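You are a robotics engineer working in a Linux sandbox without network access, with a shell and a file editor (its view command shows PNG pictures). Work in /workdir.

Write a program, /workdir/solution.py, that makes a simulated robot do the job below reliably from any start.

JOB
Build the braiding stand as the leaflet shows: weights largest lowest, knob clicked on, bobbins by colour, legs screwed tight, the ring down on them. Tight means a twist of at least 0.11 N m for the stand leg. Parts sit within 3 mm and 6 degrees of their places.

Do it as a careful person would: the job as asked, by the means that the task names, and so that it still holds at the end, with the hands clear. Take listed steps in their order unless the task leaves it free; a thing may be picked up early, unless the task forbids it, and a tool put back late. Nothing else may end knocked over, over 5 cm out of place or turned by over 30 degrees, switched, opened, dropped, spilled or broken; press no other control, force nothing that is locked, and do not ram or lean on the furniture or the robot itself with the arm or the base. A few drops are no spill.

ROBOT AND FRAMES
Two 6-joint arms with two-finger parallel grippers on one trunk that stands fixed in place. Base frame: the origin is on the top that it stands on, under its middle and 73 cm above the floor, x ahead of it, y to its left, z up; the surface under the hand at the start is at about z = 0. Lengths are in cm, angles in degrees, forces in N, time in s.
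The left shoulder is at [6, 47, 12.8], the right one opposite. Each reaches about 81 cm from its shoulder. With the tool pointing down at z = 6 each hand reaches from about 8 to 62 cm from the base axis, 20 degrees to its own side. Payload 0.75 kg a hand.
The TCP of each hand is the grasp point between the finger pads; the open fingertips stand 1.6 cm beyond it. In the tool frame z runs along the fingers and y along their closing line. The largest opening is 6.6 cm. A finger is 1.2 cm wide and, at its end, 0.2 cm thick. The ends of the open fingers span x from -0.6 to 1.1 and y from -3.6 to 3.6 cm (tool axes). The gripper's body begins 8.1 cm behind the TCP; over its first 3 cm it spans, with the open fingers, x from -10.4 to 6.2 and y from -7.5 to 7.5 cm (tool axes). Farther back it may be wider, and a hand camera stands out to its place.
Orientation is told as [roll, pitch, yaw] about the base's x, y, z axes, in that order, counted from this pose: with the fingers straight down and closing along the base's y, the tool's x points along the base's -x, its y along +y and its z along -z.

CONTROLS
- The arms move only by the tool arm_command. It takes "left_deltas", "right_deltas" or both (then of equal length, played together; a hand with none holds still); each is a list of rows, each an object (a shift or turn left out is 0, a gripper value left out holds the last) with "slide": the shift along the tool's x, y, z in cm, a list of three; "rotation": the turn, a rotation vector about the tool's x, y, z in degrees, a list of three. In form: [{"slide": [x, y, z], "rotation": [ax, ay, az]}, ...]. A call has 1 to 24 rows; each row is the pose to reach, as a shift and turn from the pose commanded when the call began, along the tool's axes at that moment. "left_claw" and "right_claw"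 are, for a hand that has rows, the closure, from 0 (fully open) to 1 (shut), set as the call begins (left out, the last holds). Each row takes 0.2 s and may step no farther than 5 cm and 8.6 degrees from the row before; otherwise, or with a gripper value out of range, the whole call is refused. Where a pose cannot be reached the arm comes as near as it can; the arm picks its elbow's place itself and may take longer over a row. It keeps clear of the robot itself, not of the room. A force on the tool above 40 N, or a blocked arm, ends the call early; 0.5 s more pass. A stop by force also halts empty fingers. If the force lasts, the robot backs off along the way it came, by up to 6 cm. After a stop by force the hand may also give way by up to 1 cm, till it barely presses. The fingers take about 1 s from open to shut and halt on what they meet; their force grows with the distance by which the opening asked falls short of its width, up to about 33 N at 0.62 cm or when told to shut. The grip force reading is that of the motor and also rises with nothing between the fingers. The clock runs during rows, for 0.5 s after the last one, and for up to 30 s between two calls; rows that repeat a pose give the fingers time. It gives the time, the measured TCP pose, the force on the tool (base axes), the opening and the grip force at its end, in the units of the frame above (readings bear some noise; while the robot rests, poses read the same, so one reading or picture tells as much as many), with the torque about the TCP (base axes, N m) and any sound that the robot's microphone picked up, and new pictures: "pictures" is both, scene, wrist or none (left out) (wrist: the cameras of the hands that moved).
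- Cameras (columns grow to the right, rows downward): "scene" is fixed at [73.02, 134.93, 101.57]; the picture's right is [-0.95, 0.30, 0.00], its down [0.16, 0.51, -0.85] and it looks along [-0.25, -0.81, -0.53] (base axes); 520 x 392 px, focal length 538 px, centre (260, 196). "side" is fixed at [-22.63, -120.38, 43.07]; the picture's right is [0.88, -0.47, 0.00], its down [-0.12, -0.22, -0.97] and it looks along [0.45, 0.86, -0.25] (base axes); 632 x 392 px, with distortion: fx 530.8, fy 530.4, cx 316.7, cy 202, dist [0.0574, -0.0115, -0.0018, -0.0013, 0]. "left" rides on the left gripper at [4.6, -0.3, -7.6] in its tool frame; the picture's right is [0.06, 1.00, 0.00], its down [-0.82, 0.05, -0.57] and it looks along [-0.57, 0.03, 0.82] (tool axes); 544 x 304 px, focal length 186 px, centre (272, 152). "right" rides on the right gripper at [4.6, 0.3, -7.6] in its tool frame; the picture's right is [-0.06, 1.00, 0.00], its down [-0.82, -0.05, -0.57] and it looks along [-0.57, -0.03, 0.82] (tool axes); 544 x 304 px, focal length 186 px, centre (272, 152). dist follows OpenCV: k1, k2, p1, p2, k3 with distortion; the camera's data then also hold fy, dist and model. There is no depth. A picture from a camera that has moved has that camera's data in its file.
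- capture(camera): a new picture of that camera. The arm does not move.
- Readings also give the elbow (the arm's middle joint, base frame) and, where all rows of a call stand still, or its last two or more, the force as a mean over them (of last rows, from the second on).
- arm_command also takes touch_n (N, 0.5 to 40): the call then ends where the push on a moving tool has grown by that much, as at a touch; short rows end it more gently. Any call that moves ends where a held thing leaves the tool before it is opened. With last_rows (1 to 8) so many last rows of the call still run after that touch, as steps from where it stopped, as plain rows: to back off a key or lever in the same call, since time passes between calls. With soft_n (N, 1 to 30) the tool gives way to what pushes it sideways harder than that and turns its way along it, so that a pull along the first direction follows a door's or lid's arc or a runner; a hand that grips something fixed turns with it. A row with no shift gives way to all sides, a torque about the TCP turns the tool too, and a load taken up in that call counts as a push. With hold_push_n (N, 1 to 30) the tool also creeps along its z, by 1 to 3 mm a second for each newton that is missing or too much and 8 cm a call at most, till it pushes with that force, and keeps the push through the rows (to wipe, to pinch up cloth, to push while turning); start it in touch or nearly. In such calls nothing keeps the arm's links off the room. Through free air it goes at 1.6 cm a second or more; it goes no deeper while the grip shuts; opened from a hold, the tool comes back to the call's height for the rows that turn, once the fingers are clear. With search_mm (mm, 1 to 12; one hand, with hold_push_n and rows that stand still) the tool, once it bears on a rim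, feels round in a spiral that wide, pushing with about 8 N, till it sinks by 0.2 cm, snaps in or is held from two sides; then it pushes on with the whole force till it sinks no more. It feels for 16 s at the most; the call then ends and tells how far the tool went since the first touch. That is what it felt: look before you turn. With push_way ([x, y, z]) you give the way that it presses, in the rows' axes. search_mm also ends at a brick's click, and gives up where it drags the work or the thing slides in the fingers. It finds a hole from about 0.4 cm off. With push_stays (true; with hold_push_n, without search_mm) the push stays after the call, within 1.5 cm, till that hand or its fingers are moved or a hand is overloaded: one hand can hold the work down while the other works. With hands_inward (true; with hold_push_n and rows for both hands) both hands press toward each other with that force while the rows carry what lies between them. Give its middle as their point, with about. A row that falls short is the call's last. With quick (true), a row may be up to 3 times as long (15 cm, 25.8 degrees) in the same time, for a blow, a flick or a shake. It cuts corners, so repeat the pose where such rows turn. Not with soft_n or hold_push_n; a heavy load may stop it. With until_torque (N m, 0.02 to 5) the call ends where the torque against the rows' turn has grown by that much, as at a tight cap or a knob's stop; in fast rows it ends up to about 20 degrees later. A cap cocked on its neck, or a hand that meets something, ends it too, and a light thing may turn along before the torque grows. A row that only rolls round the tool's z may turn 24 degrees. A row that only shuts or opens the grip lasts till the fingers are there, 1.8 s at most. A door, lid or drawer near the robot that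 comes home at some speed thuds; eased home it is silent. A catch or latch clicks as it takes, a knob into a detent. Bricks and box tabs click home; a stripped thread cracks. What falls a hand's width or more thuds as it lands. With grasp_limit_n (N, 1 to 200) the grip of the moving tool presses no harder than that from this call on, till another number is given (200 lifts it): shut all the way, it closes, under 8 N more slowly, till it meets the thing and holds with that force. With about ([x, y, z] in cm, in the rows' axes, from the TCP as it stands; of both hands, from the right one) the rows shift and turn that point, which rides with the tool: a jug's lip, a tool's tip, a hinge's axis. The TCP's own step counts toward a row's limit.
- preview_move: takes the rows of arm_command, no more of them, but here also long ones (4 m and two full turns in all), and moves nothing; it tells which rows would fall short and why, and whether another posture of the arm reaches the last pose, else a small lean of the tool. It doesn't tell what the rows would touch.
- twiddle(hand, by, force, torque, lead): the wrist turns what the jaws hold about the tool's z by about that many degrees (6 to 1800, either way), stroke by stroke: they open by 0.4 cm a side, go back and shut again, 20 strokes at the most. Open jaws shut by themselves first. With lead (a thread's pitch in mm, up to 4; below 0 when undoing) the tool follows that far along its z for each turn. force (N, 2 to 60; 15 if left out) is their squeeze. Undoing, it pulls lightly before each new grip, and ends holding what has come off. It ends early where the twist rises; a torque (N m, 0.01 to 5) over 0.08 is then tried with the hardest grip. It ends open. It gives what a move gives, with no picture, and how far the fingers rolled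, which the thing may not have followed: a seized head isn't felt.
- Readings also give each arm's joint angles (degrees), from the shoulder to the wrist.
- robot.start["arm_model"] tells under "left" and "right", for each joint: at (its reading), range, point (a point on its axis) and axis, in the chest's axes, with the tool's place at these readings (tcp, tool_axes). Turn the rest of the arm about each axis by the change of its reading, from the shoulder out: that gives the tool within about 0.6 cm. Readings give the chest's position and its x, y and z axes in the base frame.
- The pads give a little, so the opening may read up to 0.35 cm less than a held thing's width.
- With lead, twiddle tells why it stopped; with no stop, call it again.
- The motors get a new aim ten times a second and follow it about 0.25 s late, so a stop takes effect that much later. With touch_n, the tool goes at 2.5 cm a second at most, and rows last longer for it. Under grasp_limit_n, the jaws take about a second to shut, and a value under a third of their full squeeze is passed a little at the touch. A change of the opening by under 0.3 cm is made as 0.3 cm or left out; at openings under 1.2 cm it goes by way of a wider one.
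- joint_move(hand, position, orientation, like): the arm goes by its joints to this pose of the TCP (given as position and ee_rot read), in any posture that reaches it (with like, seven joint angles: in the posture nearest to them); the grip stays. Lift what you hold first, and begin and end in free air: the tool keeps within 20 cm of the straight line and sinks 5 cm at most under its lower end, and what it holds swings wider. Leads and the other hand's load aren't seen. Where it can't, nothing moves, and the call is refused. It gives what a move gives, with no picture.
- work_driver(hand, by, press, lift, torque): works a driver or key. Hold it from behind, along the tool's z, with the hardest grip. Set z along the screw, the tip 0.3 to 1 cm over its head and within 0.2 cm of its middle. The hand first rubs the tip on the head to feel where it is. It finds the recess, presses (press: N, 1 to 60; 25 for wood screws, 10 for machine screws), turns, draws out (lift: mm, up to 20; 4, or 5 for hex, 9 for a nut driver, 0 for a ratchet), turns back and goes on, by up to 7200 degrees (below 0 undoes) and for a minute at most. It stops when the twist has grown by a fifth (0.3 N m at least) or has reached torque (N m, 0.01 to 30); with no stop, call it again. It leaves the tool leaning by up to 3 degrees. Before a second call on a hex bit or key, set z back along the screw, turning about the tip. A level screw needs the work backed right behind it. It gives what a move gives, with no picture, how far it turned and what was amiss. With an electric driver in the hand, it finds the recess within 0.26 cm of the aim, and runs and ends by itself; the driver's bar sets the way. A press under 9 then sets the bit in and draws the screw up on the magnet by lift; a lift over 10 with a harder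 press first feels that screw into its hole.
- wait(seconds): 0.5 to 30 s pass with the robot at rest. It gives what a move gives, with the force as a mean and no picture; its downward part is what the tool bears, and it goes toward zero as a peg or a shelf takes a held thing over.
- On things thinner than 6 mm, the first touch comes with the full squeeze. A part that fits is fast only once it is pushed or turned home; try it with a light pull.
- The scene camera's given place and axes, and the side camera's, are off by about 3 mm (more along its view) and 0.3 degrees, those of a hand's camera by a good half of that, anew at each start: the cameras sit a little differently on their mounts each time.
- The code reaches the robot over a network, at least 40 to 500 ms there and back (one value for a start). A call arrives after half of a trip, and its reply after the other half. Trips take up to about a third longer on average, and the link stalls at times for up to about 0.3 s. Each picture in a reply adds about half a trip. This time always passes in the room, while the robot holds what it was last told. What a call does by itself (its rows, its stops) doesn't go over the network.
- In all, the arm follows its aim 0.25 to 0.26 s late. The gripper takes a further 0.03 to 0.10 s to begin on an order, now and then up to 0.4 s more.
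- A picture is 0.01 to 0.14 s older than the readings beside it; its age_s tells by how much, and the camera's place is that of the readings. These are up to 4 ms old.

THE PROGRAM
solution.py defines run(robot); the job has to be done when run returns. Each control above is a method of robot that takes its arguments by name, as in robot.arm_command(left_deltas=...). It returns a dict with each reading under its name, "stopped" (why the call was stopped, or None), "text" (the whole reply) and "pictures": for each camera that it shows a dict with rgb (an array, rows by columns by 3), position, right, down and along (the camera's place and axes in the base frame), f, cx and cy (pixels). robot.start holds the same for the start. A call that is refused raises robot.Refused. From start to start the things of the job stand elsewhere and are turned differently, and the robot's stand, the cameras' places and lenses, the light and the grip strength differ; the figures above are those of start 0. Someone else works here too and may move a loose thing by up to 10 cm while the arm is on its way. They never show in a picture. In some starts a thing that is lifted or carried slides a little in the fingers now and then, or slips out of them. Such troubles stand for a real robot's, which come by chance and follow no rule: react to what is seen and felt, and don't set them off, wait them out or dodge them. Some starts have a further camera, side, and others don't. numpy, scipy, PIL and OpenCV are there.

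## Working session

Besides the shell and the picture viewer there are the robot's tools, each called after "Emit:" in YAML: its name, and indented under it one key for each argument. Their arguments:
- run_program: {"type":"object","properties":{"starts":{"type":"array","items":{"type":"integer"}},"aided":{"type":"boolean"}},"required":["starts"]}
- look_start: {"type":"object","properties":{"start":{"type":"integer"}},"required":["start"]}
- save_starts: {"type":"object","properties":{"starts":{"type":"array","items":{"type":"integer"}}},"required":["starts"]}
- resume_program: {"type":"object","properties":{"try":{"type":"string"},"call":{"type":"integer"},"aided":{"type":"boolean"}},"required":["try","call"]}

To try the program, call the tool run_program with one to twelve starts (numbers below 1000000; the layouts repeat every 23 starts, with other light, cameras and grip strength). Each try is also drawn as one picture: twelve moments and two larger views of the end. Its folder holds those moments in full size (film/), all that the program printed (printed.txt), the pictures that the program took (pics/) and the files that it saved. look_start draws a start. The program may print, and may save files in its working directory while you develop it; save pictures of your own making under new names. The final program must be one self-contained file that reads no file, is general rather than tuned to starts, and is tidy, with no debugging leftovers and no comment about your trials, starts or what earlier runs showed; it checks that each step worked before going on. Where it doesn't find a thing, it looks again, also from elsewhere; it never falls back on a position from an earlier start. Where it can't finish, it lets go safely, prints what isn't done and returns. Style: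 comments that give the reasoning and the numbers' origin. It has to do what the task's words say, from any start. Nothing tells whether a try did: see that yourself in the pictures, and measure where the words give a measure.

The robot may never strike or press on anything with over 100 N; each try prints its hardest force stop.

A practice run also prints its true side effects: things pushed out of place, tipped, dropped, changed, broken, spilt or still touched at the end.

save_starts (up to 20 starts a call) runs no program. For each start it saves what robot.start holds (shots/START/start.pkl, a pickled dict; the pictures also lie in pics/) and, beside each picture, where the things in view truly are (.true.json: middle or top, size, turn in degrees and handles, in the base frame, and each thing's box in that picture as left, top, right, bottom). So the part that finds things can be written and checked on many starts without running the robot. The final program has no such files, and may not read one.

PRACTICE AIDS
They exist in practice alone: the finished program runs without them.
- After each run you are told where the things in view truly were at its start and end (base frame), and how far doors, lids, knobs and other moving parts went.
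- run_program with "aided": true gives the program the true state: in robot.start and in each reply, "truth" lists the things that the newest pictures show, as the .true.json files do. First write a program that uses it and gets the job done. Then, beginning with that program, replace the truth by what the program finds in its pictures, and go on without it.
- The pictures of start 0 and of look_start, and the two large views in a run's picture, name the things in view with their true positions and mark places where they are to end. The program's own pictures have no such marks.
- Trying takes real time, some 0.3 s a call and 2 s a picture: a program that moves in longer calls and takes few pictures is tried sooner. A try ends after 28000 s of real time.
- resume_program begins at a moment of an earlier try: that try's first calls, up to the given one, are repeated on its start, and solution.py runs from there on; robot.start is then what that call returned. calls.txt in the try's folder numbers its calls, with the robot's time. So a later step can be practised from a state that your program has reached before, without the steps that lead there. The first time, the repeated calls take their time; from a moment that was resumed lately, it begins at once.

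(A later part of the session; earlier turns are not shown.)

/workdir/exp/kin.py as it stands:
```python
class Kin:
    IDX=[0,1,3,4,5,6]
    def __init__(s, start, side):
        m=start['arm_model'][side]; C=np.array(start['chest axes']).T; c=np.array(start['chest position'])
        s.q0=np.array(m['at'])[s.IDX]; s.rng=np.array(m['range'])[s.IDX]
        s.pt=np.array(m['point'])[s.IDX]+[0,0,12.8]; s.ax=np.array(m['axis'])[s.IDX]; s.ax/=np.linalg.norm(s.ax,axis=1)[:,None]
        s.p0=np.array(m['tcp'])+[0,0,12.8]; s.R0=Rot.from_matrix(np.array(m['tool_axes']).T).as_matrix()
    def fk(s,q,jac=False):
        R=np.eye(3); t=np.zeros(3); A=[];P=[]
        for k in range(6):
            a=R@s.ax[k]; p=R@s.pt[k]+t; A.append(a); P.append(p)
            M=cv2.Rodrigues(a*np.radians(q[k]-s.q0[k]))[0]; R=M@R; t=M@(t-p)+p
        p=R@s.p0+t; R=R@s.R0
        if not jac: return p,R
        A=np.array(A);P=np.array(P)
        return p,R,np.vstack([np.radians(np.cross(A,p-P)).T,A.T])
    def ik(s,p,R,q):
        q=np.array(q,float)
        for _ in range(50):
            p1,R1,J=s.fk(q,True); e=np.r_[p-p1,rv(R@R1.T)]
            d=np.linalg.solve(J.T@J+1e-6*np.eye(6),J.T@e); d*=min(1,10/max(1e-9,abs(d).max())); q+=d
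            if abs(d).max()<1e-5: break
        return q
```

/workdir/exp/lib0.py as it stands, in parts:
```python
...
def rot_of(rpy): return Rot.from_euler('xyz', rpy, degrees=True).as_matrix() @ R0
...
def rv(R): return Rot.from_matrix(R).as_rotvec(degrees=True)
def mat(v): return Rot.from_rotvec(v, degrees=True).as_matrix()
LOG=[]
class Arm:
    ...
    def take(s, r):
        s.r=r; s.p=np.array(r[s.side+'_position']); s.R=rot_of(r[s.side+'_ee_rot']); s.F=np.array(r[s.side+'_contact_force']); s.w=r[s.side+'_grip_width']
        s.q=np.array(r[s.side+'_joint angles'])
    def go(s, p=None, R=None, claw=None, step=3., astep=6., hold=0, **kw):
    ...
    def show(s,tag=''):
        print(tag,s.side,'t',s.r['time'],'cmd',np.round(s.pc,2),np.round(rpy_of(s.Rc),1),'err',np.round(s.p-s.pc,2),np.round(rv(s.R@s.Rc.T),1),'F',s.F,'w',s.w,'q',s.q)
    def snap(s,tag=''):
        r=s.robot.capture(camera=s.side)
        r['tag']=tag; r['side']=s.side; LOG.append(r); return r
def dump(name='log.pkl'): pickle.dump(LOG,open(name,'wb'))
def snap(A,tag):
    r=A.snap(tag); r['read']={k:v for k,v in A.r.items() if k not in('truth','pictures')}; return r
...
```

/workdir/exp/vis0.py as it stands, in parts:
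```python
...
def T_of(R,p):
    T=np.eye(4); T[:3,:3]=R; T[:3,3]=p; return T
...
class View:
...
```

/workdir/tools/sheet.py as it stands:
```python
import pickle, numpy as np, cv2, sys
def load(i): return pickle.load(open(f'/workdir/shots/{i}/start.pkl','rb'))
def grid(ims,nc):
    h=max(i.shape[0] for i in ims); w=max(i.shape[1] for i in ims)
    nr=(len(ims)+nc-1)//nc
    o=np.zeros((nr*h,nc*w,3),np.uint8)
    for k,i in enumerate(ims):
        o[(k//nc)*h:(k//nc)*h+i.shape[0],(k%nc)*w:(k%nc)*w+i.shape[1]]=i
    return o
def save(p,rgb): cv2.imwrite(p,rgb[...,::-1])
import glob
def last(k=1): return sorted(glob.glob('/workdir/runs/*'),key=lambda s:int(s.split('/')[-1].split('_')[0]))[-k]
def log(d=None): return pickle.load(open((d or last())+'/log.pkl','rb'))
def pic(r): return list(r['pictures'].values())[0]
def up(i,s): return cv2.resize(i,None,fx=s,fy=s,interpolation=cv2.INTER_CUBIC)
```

```bash
cd /workdir; cat > tools/t4.py <<'E'
import sys; sys.path[:0]=['tools','exp']
from sheet import *; from vis0 import *; from lib0 import *
exec(open('exp/kin.py').read())
from scipy.optimize import least_squares
np.set_printoptions(precision=2,suppress=True,linewidth=200)
D=pickle.load(open('exp/cal.pkl','rb'))
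for s in (1,2,6,8,17):
  for side in ('right','left'):
    d=[x for x in D if x[0]==s and x[1]==side and x[7]>250]
    K=Kin({'arm_model':d[0][6],'chest axes':np.eye(3),'chest position':[0,0,0]},side)
    st=load(s); p=st['pictures'][side]; X=inv(T_of(rot_of(st[side+'_ee_rot']),st[side+'_position']))@View(p).T
    Q=[];FK=[]
    for x in d:
        Tt=x[3]@inv(X); q=K.ik(Tt[:3,3],Tt[:3,:3],np.array(x[2][side+'_joint angles'])[K.IDX]); Q.append(q)
    def res(z,pr=True):
        o=[]
        for x,q in zip(d,Q):
            p,R,J=K.fk(q,True)
            p,R=K.fk(q+z[:6]+z[15:21]*J[2]*-1)
            Tc=T_of(R,p)@X@T_of(mat(z[9:12]),z[6:9]); TB=x[4]@T_of(rz(z[14]),[z[12],z[13],0])
            E=inv(T_of(np.eye(3),[0,0,0]))@inv(Tc)@TB@inv(x[5])   # error in the camera frame
            pt=np.array([0,-3,12.]); o.append(np.r_[(app(E,pt)-pt)/.04,rv(E[:3,:3])/.15])
        if not pr: return np.array(o)*[.04,.04,.04,.15,.15,.15]
        return np.r_[np.ravel(o),z/np.r_[[3]*6,[.2]*3,[.2]*3,.03,.03,.3,[1]*6]]
    r=least_squares(res,np.zeros(21),loss='soft_l1'); z=r.x
    print(s,side,'dq',z[:6],'cam',z[6:12],'sag',z[[16,17,19]],'rms',np.sqrt((res(z,False)**2).mean(0)), 'X',X[:3,3])
E
python3 tools/t4.py
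```

```text
1 right dq [ 0.96 -1.01  1.21 -0.23 -2.1  -1.24] cam [ 0.18 -0.08  0.03 -0.01  0.02 -0.  ] sag [ 0.66 -1.31  0.86] rms [0.04 0.05 0.03 0.07 0.06 0.06] X [ 4.63  0.27 -7.59]
1 left dq [-1.54 -0.56  0.45  3.2   1.33  2.3 ] cam [ 0.09 -0.18 -0.11 -0.08 -0.   -0.02] sag [ 0.18 -0.19  0.02] rms [0.02 0.02 0.02 0.05 0.07 0.06] X [ 4.58 -0.23 -7.58]
2 right dq [-0.09 -0.47  0.61  0.44 -0.67  0.35] cam [ 0.07 -0.15 -0.18  0.03  0.1   0.06] sag [ 0.25 -0.64  0.55] rms [0.01 0.03 0.02 0.09 0.04 0.04] X [ 4.69  0.27 -7.59]
2 left dq [-0.89 -0.89  1.06  2.3   0.03 -1.68] cam [ 0.14 -0.22 -0.2  -0.1   0.01  0.  ] sag [ 0.4  -1.12  0.87] rms [0.02 0.02 0.02 0.08 0.06 0.03] X [ 4.62 -0.34 -7.59]
6 right dq [-0.95 -0.28  0.62  2.35  0.13 -2.11] cam [ 0.01  0.04  0.16  0.07 -0.12 -0.09] sag [ 0.24 -0.64  0.18] rms [0.01 0.02 0.02 0.09 0.04 0.04] X [ 4.67  0.25 -7.57]
6 left dq [-0.29 -1.2   1.99  1.68 -1.63 -1.32] cam [-0.19 -0.24  0.22 -0.03  0.01  0.03] sag [ 0.33 -1.15  0.27] rms [0.03 0.08 0.03 0.18 0.08 0.07] X [ 4.59 -0.31 -7.6 ]
8 right dq [-2.03 -0.73  1.03  3.67  1.05 -3.65] cam [-0.03 -0.01  0.34  0.04 -0.13 -0.09] sag [ 0.08 -0.23  0.11] rms [0.02 0.02 0.03 0.06 0.05 0.06] X [ 4.69  0.26 -7.55]
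8 left dq [ 0.22 -0.73  0.82 -0.03 -0.98  1.68] cam [-0.04  0.13  0.27  0.1   0.2   0.11] sag [ 0.51 -0.39 -0.15] rms [0.02 0.03 0.03 0.16 0.08 0.06] X [ 4.66 -0.35 -7.57]
17 right dq [ 0.54  1.23 -0.38 -2.05  0.77 -0.93] cam [ 0.05  0.09  0.16  0.01 -0.16 -0.11] sag [-0.57 -0.04  0.19] rms [0.04 0.03 0.01 0.1  0.07 0.04] X [ 4.59  0.26 -7.63]
17 left dq [ 0.43 -0.65  0.96 -0.04 -1.47 -0.52] cam [ 0.04 -0.   -0.33  0.01  0.02  0.01] sag [ 0.46 -0.67  0.32] rms [0.01 0.02 0.02 0.08 0.05 0.03] X [ 4.66 -0.23 -7.58]
```

```bash
cd /workdir
cat > exp/e5.py <<'E'
def run(robot):
    L=Arm(robot,'left'); A=Arm(robot,'right'); K=Kin(robot.start,'right')
    L.go([30,30,30],rot_of([0,0,0]))
    def jm():
        r=robot.joint_move(hand='right',position=[36,-10,15],orientation=[0,0,52]); A.take(r); A.pc=np.array([36,-10,15.]); A.Rc=rot_of([0,0,52]); A.show('jm')
    jm()
    r=robot.preview_move(right_deltas=[{'slide':[0,0,0]},{'slide':[-30,0,0]}]); print(r)
    for k in range(4):
        A.go([20,-30,15],rot_of([0,0,40])); A.go([45,-45,20],rot_of([0,-20,0])); A.go([36,-20,25],rot_of([0,0,40])); A.go([36,-10,15],rot_of([0,0,52])); A.show('loop')
    jm()
    qc=K.ik(A.pc,A.Rc,A.q[K.IDX]); out=[]
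    def step(q,tag,**kw):
        p,R=K.fk(q); r=A.go(p,R,**kw); qm=K.ik(A.p,A.R,A.q[K.IDX])
        out.append((tag,q.copy(),qm,A.q[K.IDX],A.F,r['time'],r['right_torque']))
    for s in np.r_[np.arange(1,41),np.arange(39,-1,-1)]*.1:
        step(qc+s*np.array([1,-1,1,1,1,1]),0)
    for s in np.r_[np.arange(1,9),np.arange(7,-1,-1),np.arange(1,9),np.arange(7,-1,-1)]*1.:
        step(qc+s*np.array([1,-1,1,1,1,1]),1)
    for s in np.r_[np.arange(1,9),np.arange(7,-1,-1),np.arange(1,9),np.arange(7,-1,-1)]*1.:
        step(qc+s*np.array([1,-1,1,1,1,1]),2,step=.2)
    pickle.dump(out,open('fric.pkl','wb')); dump()
E
cat exp/lib0.py exp/kin.py exp/e5.py > solution.py
cat >> tools/sheet.py <<'E'
def plot(series,w=500,h=260,title=''):
    o=np.full((h,w,3),255,np.uint8); X=np.concatenate([s[0] for s in series]); Y=np.concatenate([s[1] for s in series])
    x0,x1,y0,y1=X.min(),X.max()+1e-9,Y.min(),Y.max()+1e-9
    f=lambda x,y:np.c_[40+(np.asarray(x)-x0)/(x1-x0)*(w-50),h-20-(np.asarray(y)-y0)/(y1-y0)*(h-40)].astype(np.int32)
    for y in np.linspace(y0,y1,5):
        p=f([x0,x1],[y,y]); cv2.line(o,tuple(p[0]),tuple(p[1]),(220,220,220)); cv2.putText(o,'%.2f'%y,(0,p[0][1]+4),0,.35,(0,0,0))
    for s,c in zip(series,[(255,0,0),(0,0,255),(0,150,0),(0,0,0),(200,0,200),(200,150,0)]*5):
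        p=f(*s[:2])
        if len(s)<3: cv2.polylines(o,[p],False,c,1,cv2.LINE_AA)
        for q in p: cv2.circle(o,tuple(q),2,c,-1)
    cv2.putText(o,'%s  x %.2f..%.2f'%(title,x0,x1),(50,h-4),0,.45,(0,0,0)); return o
E
```

```text
(no output)
```

Emit:
run_program:
  starts: [0]

```text
start 0: the program ran to its end; ended at 226 s after 164 calls; force stops 0; side effects: none; picture: runs/008_start0/film.png
truly, at the start (base frame, cm): braiding stand base middle [36.2, -2.0, 4.1], turned -83.0 degrees; largest counterweight middle [44.3, -38.5, 0.6], turned -36.0 degrees; large counterweight middle [53.6, -28.7, 0.6], turned -22.0 degrees; small counterweight middle [25.0, -34.1, 0.6], turned -127.0 degrees; smallest counterweight middle [31.5, -47.4, 0.6], turned 113.0 degrees; braiding bobbin middle [42.1, -19.8, 1.8], turned -119.0 degrees; braiding bobbin middle [23.2, -46.2, 1.8], turned -7.0 degrees; braiding bobbin middle [11.7, -11.2, 1.8], turned 109.0 degrees; braiding bobbin middle [35.5, -34.9, 1.8], turned -150.0 degrees; braiding bobbin middle [25.9, -40.5, 1.8], turned 104.0 degrees; braiding bobbin middle [13.2, -22.5, 1.8], turned -109.0 degrees; braiding bobbin middle [23.3, -25.1, 1.8], turned 32.0 degrees; braiding bobbin middle [34.1, -19.7, 1.8], turned -63.0 degrees; top ring middle [39.9, 26.7, 0.8], turned -68.0 degrees; weight knob middle [47.3, -27.9, 1.1], turned -88.0 degrees; stand leg middle [19.1, 31.9, 8.7], turned -105.0 degrees
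truly, at the end (base frame, cm): braiding stand base middle [36.2, -2.0, 4.1], turned -83.0 degrees; largest counterweight middle [44.3, -38.5, 0.6], turned -36.0 degrees; large counterweight middle [53.6, -28.7, 0.6], turned -22.0 degrees; small counterweight middle [25.0, -34.1, 0.6], turned -127.0 degrees; smallest counterweight middle [31.5, -47.4, 0.6], turned 113.0 degrees; braiding bobbin middle [42.1, -19.8, 1.8], turned -119.0 degrees; braiding bobbin middle [23.2, -46.2, 1.8], turned -7.0 degrees; braiding bobbin middle [11.7, -11.2, 1.8], turned 109.0 degrees; braiding bobbin middle [35.5, -34.9, 1.8], turned -150.0 degrees; braiding bobbin middle [25.9, -40.5, 1.8], turned 104.0 degrees; braiding bobbin middle [13.2, -22.5, 1.8], turned -109.0 degrees; braiding bobbin middle [23.3, -25.1, 1.8], turned 32.0 degrees; braiding bobbin middle [34.1, -19.7, 1.8], turned -63.0 degrees; top ring middle [39.9, 26.7, 0.8], turned -68.0 degrees; weight knob middle [47.3, -27.9, 1.1], turned -88.0 degrees; stand leg middle [19.1, 31.9, 8.7], turned -105.0 degrees
jm right t 4.3 cmd [ 36. -10.  15.] [ 0.  0. 52.] err [-0.36 -0.26 -0.72] [-1.   0.8 -0.3] F [-4.8 -5.7 -1.4] w 6.6 q [51.1 24.5  0.  71.9  0.  84.9 -0.7]
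{'stopped': None, 'text': 'right hand would fall short: row 2 (row 2: the arm is stretched; short by 21.2 cm and 0.0 degrees; no clear posture reaches the last pose from here)', 'right hand would fall short': 'row 2 (row 2: the arm is stretched; short by 21.2 cm and 0.0 degrees; no clear posture reaches the last pose from here)', 'pictures': {}}
loop right t 14.3 cmd [ 36. -10.  15.] [ 0.  0. 52.] err [-0.37 -0.36 -0.8 ] [-1.3  1.  -0.2] F [-4.6 -5.8 -1.4] w 6.6 q [51.  24.6  0.  72.   0.  85.1 -0.8]
loop right t 24.1 cmd [ 36. -10.  15.] [ 0.  0. 52.] err [-0.35 -0.64 -0.55] [-1.   0.7 -0.3] F [-4.5 -5.6 -0.2] w 6.6 q [50.8 23.8  0.  72.8 -0.1 84.7 -0.9]
loop right t 33.9 cmd [ 36. -10.  15.] [ 0.  0. 52.] err [-0.04 -0.38 -0.64] [-1.3  1.1 -0.1] F [-4.  -5.3 -0.6] w 6.6 q [50.7 25.   0.  71.1  0.  85.7 -1.3]
loop right t 43.7 cmd [ 36. -10.  15.] [ 0.  0. 52.] err [-0.26 -0.5  -0.74] [-1.2  0.9 -0.3] F [-4.8 -5.3 -0.7] w 6.6 q [50.8 24.4  0.  72.2  0.  85.  -0.9]
jm right t 44.6 cmd [ 36. -10.  15.] [ 0.  0. 52.] err [-0.14 -0.39 -0.73] [-1.   0.8 -0.3] F [-4.5 -6.5 -1.5] w 6.6 q [50.8 24.6  0.  71.8  0.  85.  -0.9]
```

```bash
cd /workdir; python3 -c "
import sys; sys.path.insert(0,'tools')
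from sheet import *
print(open(last()+'/printed.txt').read())
o=pickle.load(open(last()+'/fric.pkl','rb'))
ims=[]
for j in range(6):
    ims.append(plot([([a[2][j] for a in o if a[0]==k],[a[1][j]-a[2][j] for a in o if a[0]==k]) for k in range(3)],600,300,'cmd-meas vs meas j%d'%j))
save('view/a.png',grid(ims,3))
"
```

```text
jm right t 4.3 cmd [ 36. -10.  15.] [ 0.  0. 52.] err [-0.36 -0.26 -0.72] [-1.   0.8 -0.3] F [-4.8 -5.7 -1.4] w 6.6 q [51.1 24.5  0.  71.9  0.  84.9 -0.7]
{'stopped': None, 'text': 'right hand would fall short: row 2 (row 2: the arm is stretched; short by 21.2 cm and 0.0 degrees; no clear posture reaches the last pose from here)', 'right hand would fall short': 'row 2 (row 2: the arm is stretched; short by 21.2 cm and 0.0 degrees; no clear posture reaches the last pose from here)', 'pictures': {}}
loop right t 14.3 cmd [ 36. -10.  15.] [ 0.  0. 52.] err [-0.37 -0.36 -0.8 ] [-1.3  1.  -0.2] F [-4.6 -5.8 -1.4] w 6.6 q [51.  24.6  0.  72.   0.  85.1 -0.8]
loop right t 24.1 cmd [ 36. -10.  15.] [ 0.  0. 52.] err [-0.35 -0.64 -0.55] [-1.   0.7 -0.3] F [-4.5 -5.6 -0.2] w 6.6 q [50.8 23.8  0.  72.8 -0.1 84.7 -0.9]
loop right t 33.9 cmd [ 36. -10.  15.] [ 0.  0. 52.] err [-0.04 -0.38 -0.64] [-1.3  1.1 -0.1] F [-4.  -5.3 -0.6] w 6.6 q [50.7 25.   0.  71.1  0.  85.7 -1.3]
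loop right t 43.7 cmd [ 36. -10.  15.] [ 0.  0. 52.] err [-0.26 -0.5  -0.74] [-1.2  0.9 -0.3] F [-4.8 -5.3 -0.7] w 6.6 q [50.8 24.4  0.  72.2  0.  85.  -0.9]
jm right t 44.6 cmd [ 36. -10.  15.] [ 0.  0. 52.] err [-0.14 -0.39 -0.73] [-1.   0.8 -0.3] F [-4.5 -6.5 -1.5] w 6.6 q [50.8 24.6  0.  71.8  0.  85.  -0.9]
```

View /workdir/view/a.png

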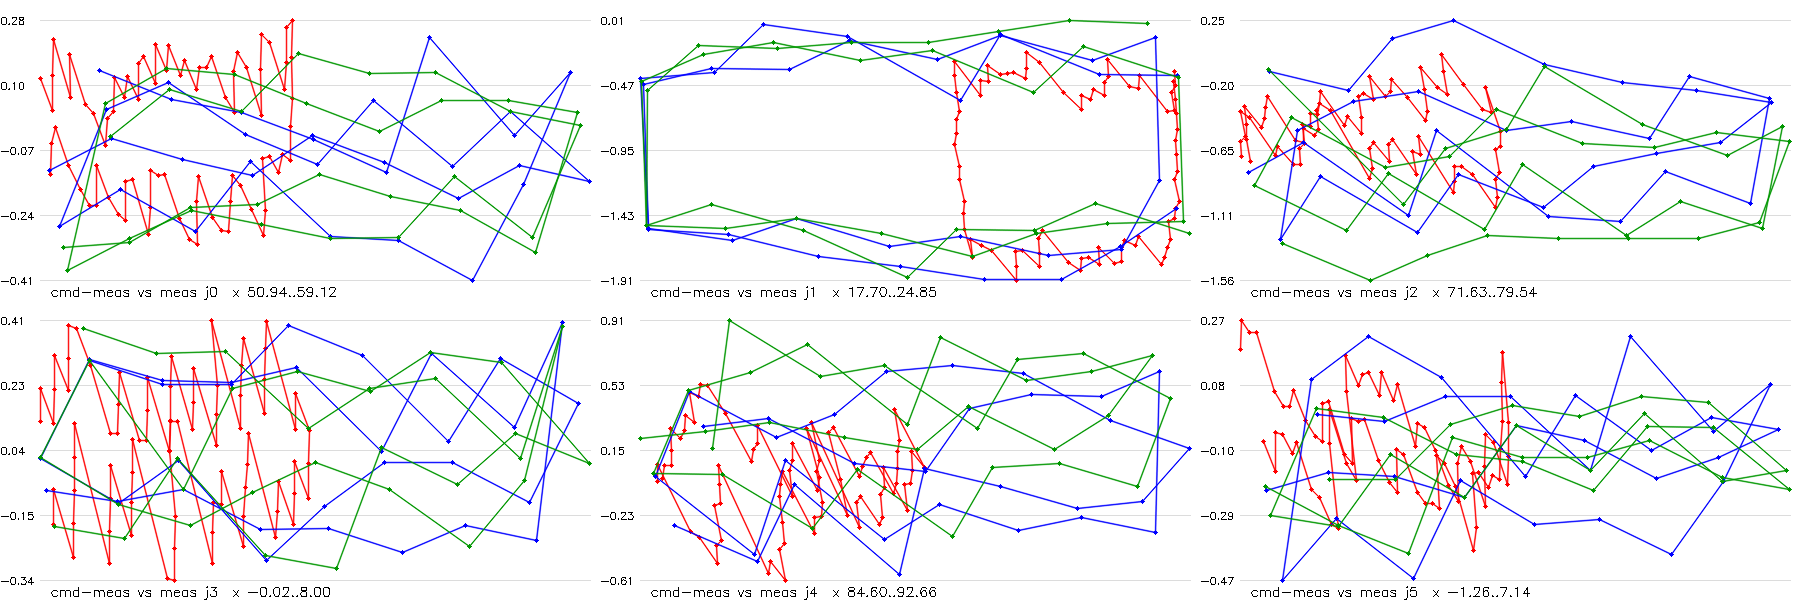

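```bash
cd /workdir
cat > exp/e6.py <<'E'
def run(robot):
    L=Arm(robot,'left'); A=Arm(robot,'right')
    L.go([28,20,28],rot_of([0,0,-45])); L.go([28,9,27],rot_of([0,-75,-90]))
    A.go([30,-25,22],rot_of([0,0,0]))
    def both(tag):
        r=robot.wait(seconds=.5); A.take(r); L.take(r); snap(L,tag); LOG[-1]['read']={k:v for k,v in r.items() if k!='pictures'}
    for yaw in (0,90,-90):
        A.go([30,-12,18],rot_of([0,0,yaw])); both('hand')
    A.go([30,-30,22],rot_of([0,0,0]))
    L.go([28,20,28],rot_of([0,0,-45]))
    for c in (0,.25,.5,.75,1):
        r=A.go(claw=c,hold=6,pictures='wrist'); r['tag']='claw'; LOG.append(r); print(c,r['right_grip_width'],r['right_gripper_force'])
    dump()
E
cat exp/lib0.py exp/kin.py exp/e6.py > solution.py
```

```text
(no output)
```

Emit:
run_program:
  starts: [0]

```text
start 0: the program ran to its end; ended at 46 s after 20 calls; force stops 0; side effects: none; picture: runs/009_start0/film.png
truly, at the start (base frame, cm): braiding stand base middle [36.2, -2.0, 4.1], turned -83.0 degrees; largest counterweight middle [44.3, -38.5, 0.6], turned -36.0 degrees; large counterweight middle [53.6, -28.7, 0.6], turned -22.0 degrees; small counterweight middle [25.0, -34.1, 0.6], turned -127.0 degrees; smallest counterweight middle [31.5, -47.4, 0.6], turned 113.0 degrees; braiding bobbin middle [42.1, -19.8, 1.8], turned -119.0 degrees; braiding bobbin middle [23.2, -46.2, 1.8], turned -7.0 degrees; braiding bobbin middle [11.7, -11.2, 1.8], turned 109.0 degrees; braiding bobbin middle [35.5, -34.9, 1.8], turned -150.0 degrees; braiding bobbin middle [25.9, -40.5, 1.8], turned 104.0 degrees; braiding bobbin middle [13.2, -22.5, 1.8], turned -109.0 degrees; braiding bobbin middle [23.3, -25.1, 1.8], turned 32.0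 degrees; braiding bobbin middle [34.1, -19.7, 1.8], turned -63.0 degrees; top ring middle [39.9, 26.7, 0.8], turned -68.0 degrees; weight knob middle [47.3, -27.9, 1.1], turned -88.0 degrees; stand leg middle [19.1, 31.9, 8.7], turned -105.0 degrees
truly, at the end (base frame, cm): braiding stand base middle [36.2, -2.0, 4.1], turned -83.0 degrees; largest counterweight middle [44.3, -38.5, 0.6], turned -36.0 degrees; large counterweight middle [53.6, -28.7, 0.6], turned -22.0 degrees; small counterweight middle [25.0, -34.1, 0.6], turned -127.0 degrees; smallest counterweight middle [31.5, -47.4, 0.6], turned 113.0 degrees; braiding bobbin middle [42.1, -19.8, 1.8], turned -119.0 degrees; braiding bobbin middle [23.2, -46.2, 1.8], turned -7.0 degrees; braiding bobbin middle [11.7, -11.2, 1.8], turned 109.0 degrees; braiding bobbin middle [35.5, -34.9, 1.8], turned -150.0 degrees; braiding bobbin middle [25.9, -40.5, 1.8], turned 104.0 degrees; braiding bobbin middle [13.2, -22.5, 1.8], turned -109.0 degrees; braiding bobbin middle [23.3, -25.1, 1.8], turned 32.0 degrees; braiding bobbin middle [34.1, -19.7, 1.8], turned -63.0 degrees; top ring middle [39.9, 26.7, 0.8], turned -68.0 degrees; weight knob middle [47.3, -27.9, 1.1], turned -88.0 degrees; stand leg middle [19.1, 31.9, 8.7], turned -105.0 degrees
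0 6.6 0.0
0.25 5.0 0.0
0.5 3.3 0.0
0.75 1.7 0.1
1 0.0 25.4
```

```bash
cd /workdir; cat > tools/t5.py <<'E'
import sys; sys.path[:0]=['tools','exp']
from sheet import *; from vis0 import *; from lib0 import *
np.set_printoptions(precision=3,suppress=True,linewidth=200)
print(open(last()+'/printed.txt').read())
L=log(); ims=[]
for r in L:
    if r['tag']=='hand':
        v=View(pic(r)); rd=r['read']; Tt=T_of(rot_of(rd['right_ee_rot']),rd['right_position']); k=len(ims)
        # rectify on the tool's xz or yz plane, 20 px a cm
        a,z=np.meshgrid(np.arange(-13,13,.05),np.arange(-22,4,.05))
        P=np.stack([a,0*a,z],-1) if k==0 else np.stack([0*a,a,z],-1)
        o=cv2.remap(np.clip(v.rgb*1.8,0,255).astype(np.uint8),v.px(app(inv(v.T)@Tt,P)).astype(np.float32),None,cv2.INTER_CUBIC)
        for t in range(-12,13,2): cv2.line(o,((t+13)*20,505),((t+13)*20,520),(255,0,0)); cv2.putText(o,str(t),((t+13)*20-8,500),0,.4,(255,0,0))
        for t in range(-20,4,2): cv2.line(o,(0,(t+22)*20),(12,(t+22)*20),(255,0,0)); cv2.putText(o,str(t),(14,(t+22)*20+4),0,.4,(255,0,0))
        cv2.circle(o,(260,440),3,(255,0,0),-1); ims.append(o)
    else:
        v=View(pic(r)); print(r['right_grip_width'],(inv(T_of(rot_of(r['right_ee_rot']),r['right_position']))@v.T)[:3].T.ravel())
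save('view/a.png',grid(ims,3))
ims=[]
for r in [r for r in L if r['tag']=='claw'][::2]:
    o=np.clip(pic(r)['rgb']*1.5,0,255).astype(np.uint8)
    for x in range(0,544,50): cv2.line(o,(x,0),(x,303),(255,0,0) if x%100 else (0,0,255))
    for y in range(100,304,50): cv2.line(o,(0,y),(543,y),(255,0,0) if y%100 else (0,0,255))
    ims.append(o[80:])
save('view/b.png',grid(ims,3))
E
python3 tools/t5.py
```

```text
0 6.6 0.0
0.25 5.0 0.0
0.5 3.3 0.0
0.75 1.7 0.1
1 0.0 25.4

6.6 [-0.061  0.998 -0.001 -0.817 -0.05  -0.574 -0.573 -0.034  0.819  4.666  0.273 -7.58 ]
5.0 [-0.059  0.998 -0.002 -0.817 -0.049 -0.575 -0.574 -0.032  0.818  4.669  0.273 -7.572]
3.3 [-0.059  0.998 -0.001 -0.817 -0.049 -0.574 -0.573 -0.033  0.819  4.658  0.285 -7.572]
1.7 [-0.06   0.998 -0.    -0.817 -0.049 -0.575 -0.574 -0.034  0.818  4.672  0.3   -7.573]
0.0 [-0.06   0.998 -0.001 -0.817 -0.05  -0.574 -0.573 -0.033  0.819  4.662  0.25  -7.563]
```

View /workdir/view/a.png

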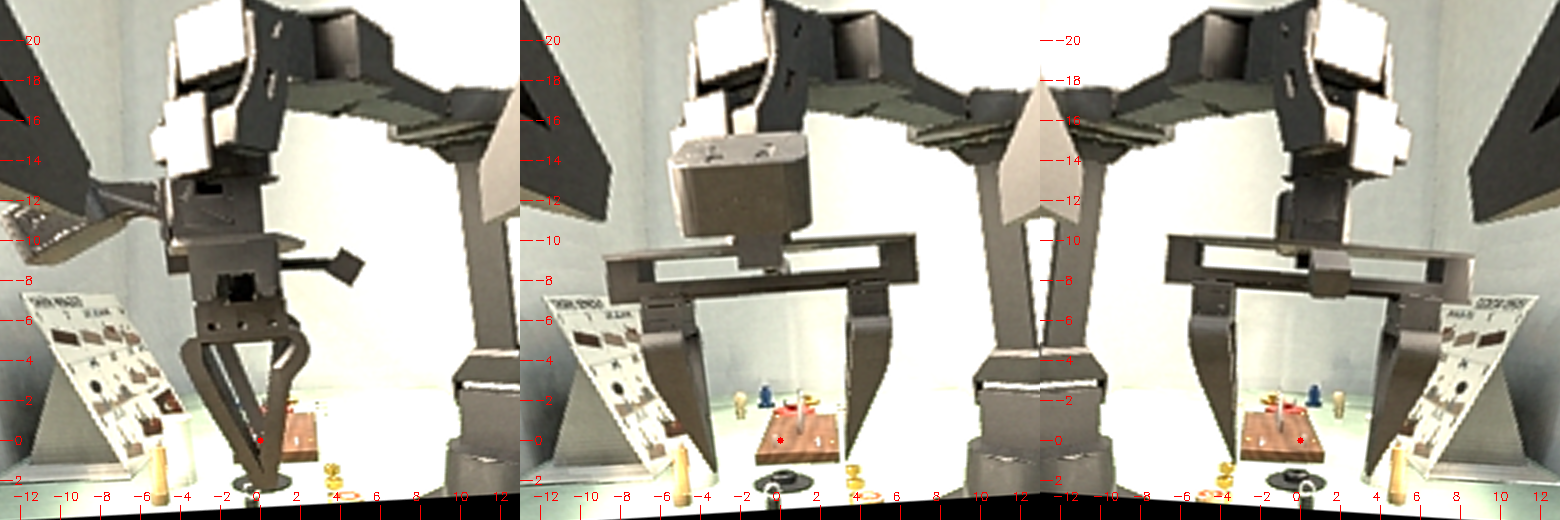

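View /workdir/view/b.png

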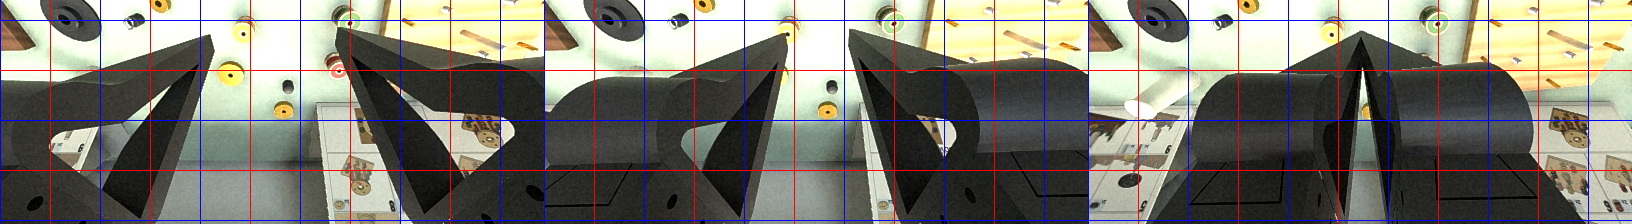

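```bash
cd /workdir
cat > tools/t6.py <<'E'
import sys; sys.path[:0]=['tools','exp']
from sheet import *; from lib0 import *
exec(open('exp/kin.py').read())
np.set_printoptions(precision=3,suppress=True,linewidth=200)
K=Kin(load(0),'right')
o=pickle.load(open('runs/008_start0/fric.pkl','rb'))
tau=np.array([(lambda J:J[:3].T@a[4]*57.3/100+J[3:].T@np.array(a[6]))(K.fk(a[2],True)[2]) for a in o])
e=np.array([a[1]-a[2] for a in o]); tag=np.array([a[0] for a in o])
ims=[plot([(e[tag==k,j],tau[tag==k,j],1) for k in range(3)],500,240,'tau vs cmd-meas j%d'%j) for j in range(6)]
ims+=[plot([(np.arange(len(e)),tau[:,j])],500,240,'tau j%d'%j) for j in range(6)]
save('view/a.png',grid(ims,3))
E
python3 tools/t6.py
```

```text
(no output)
```

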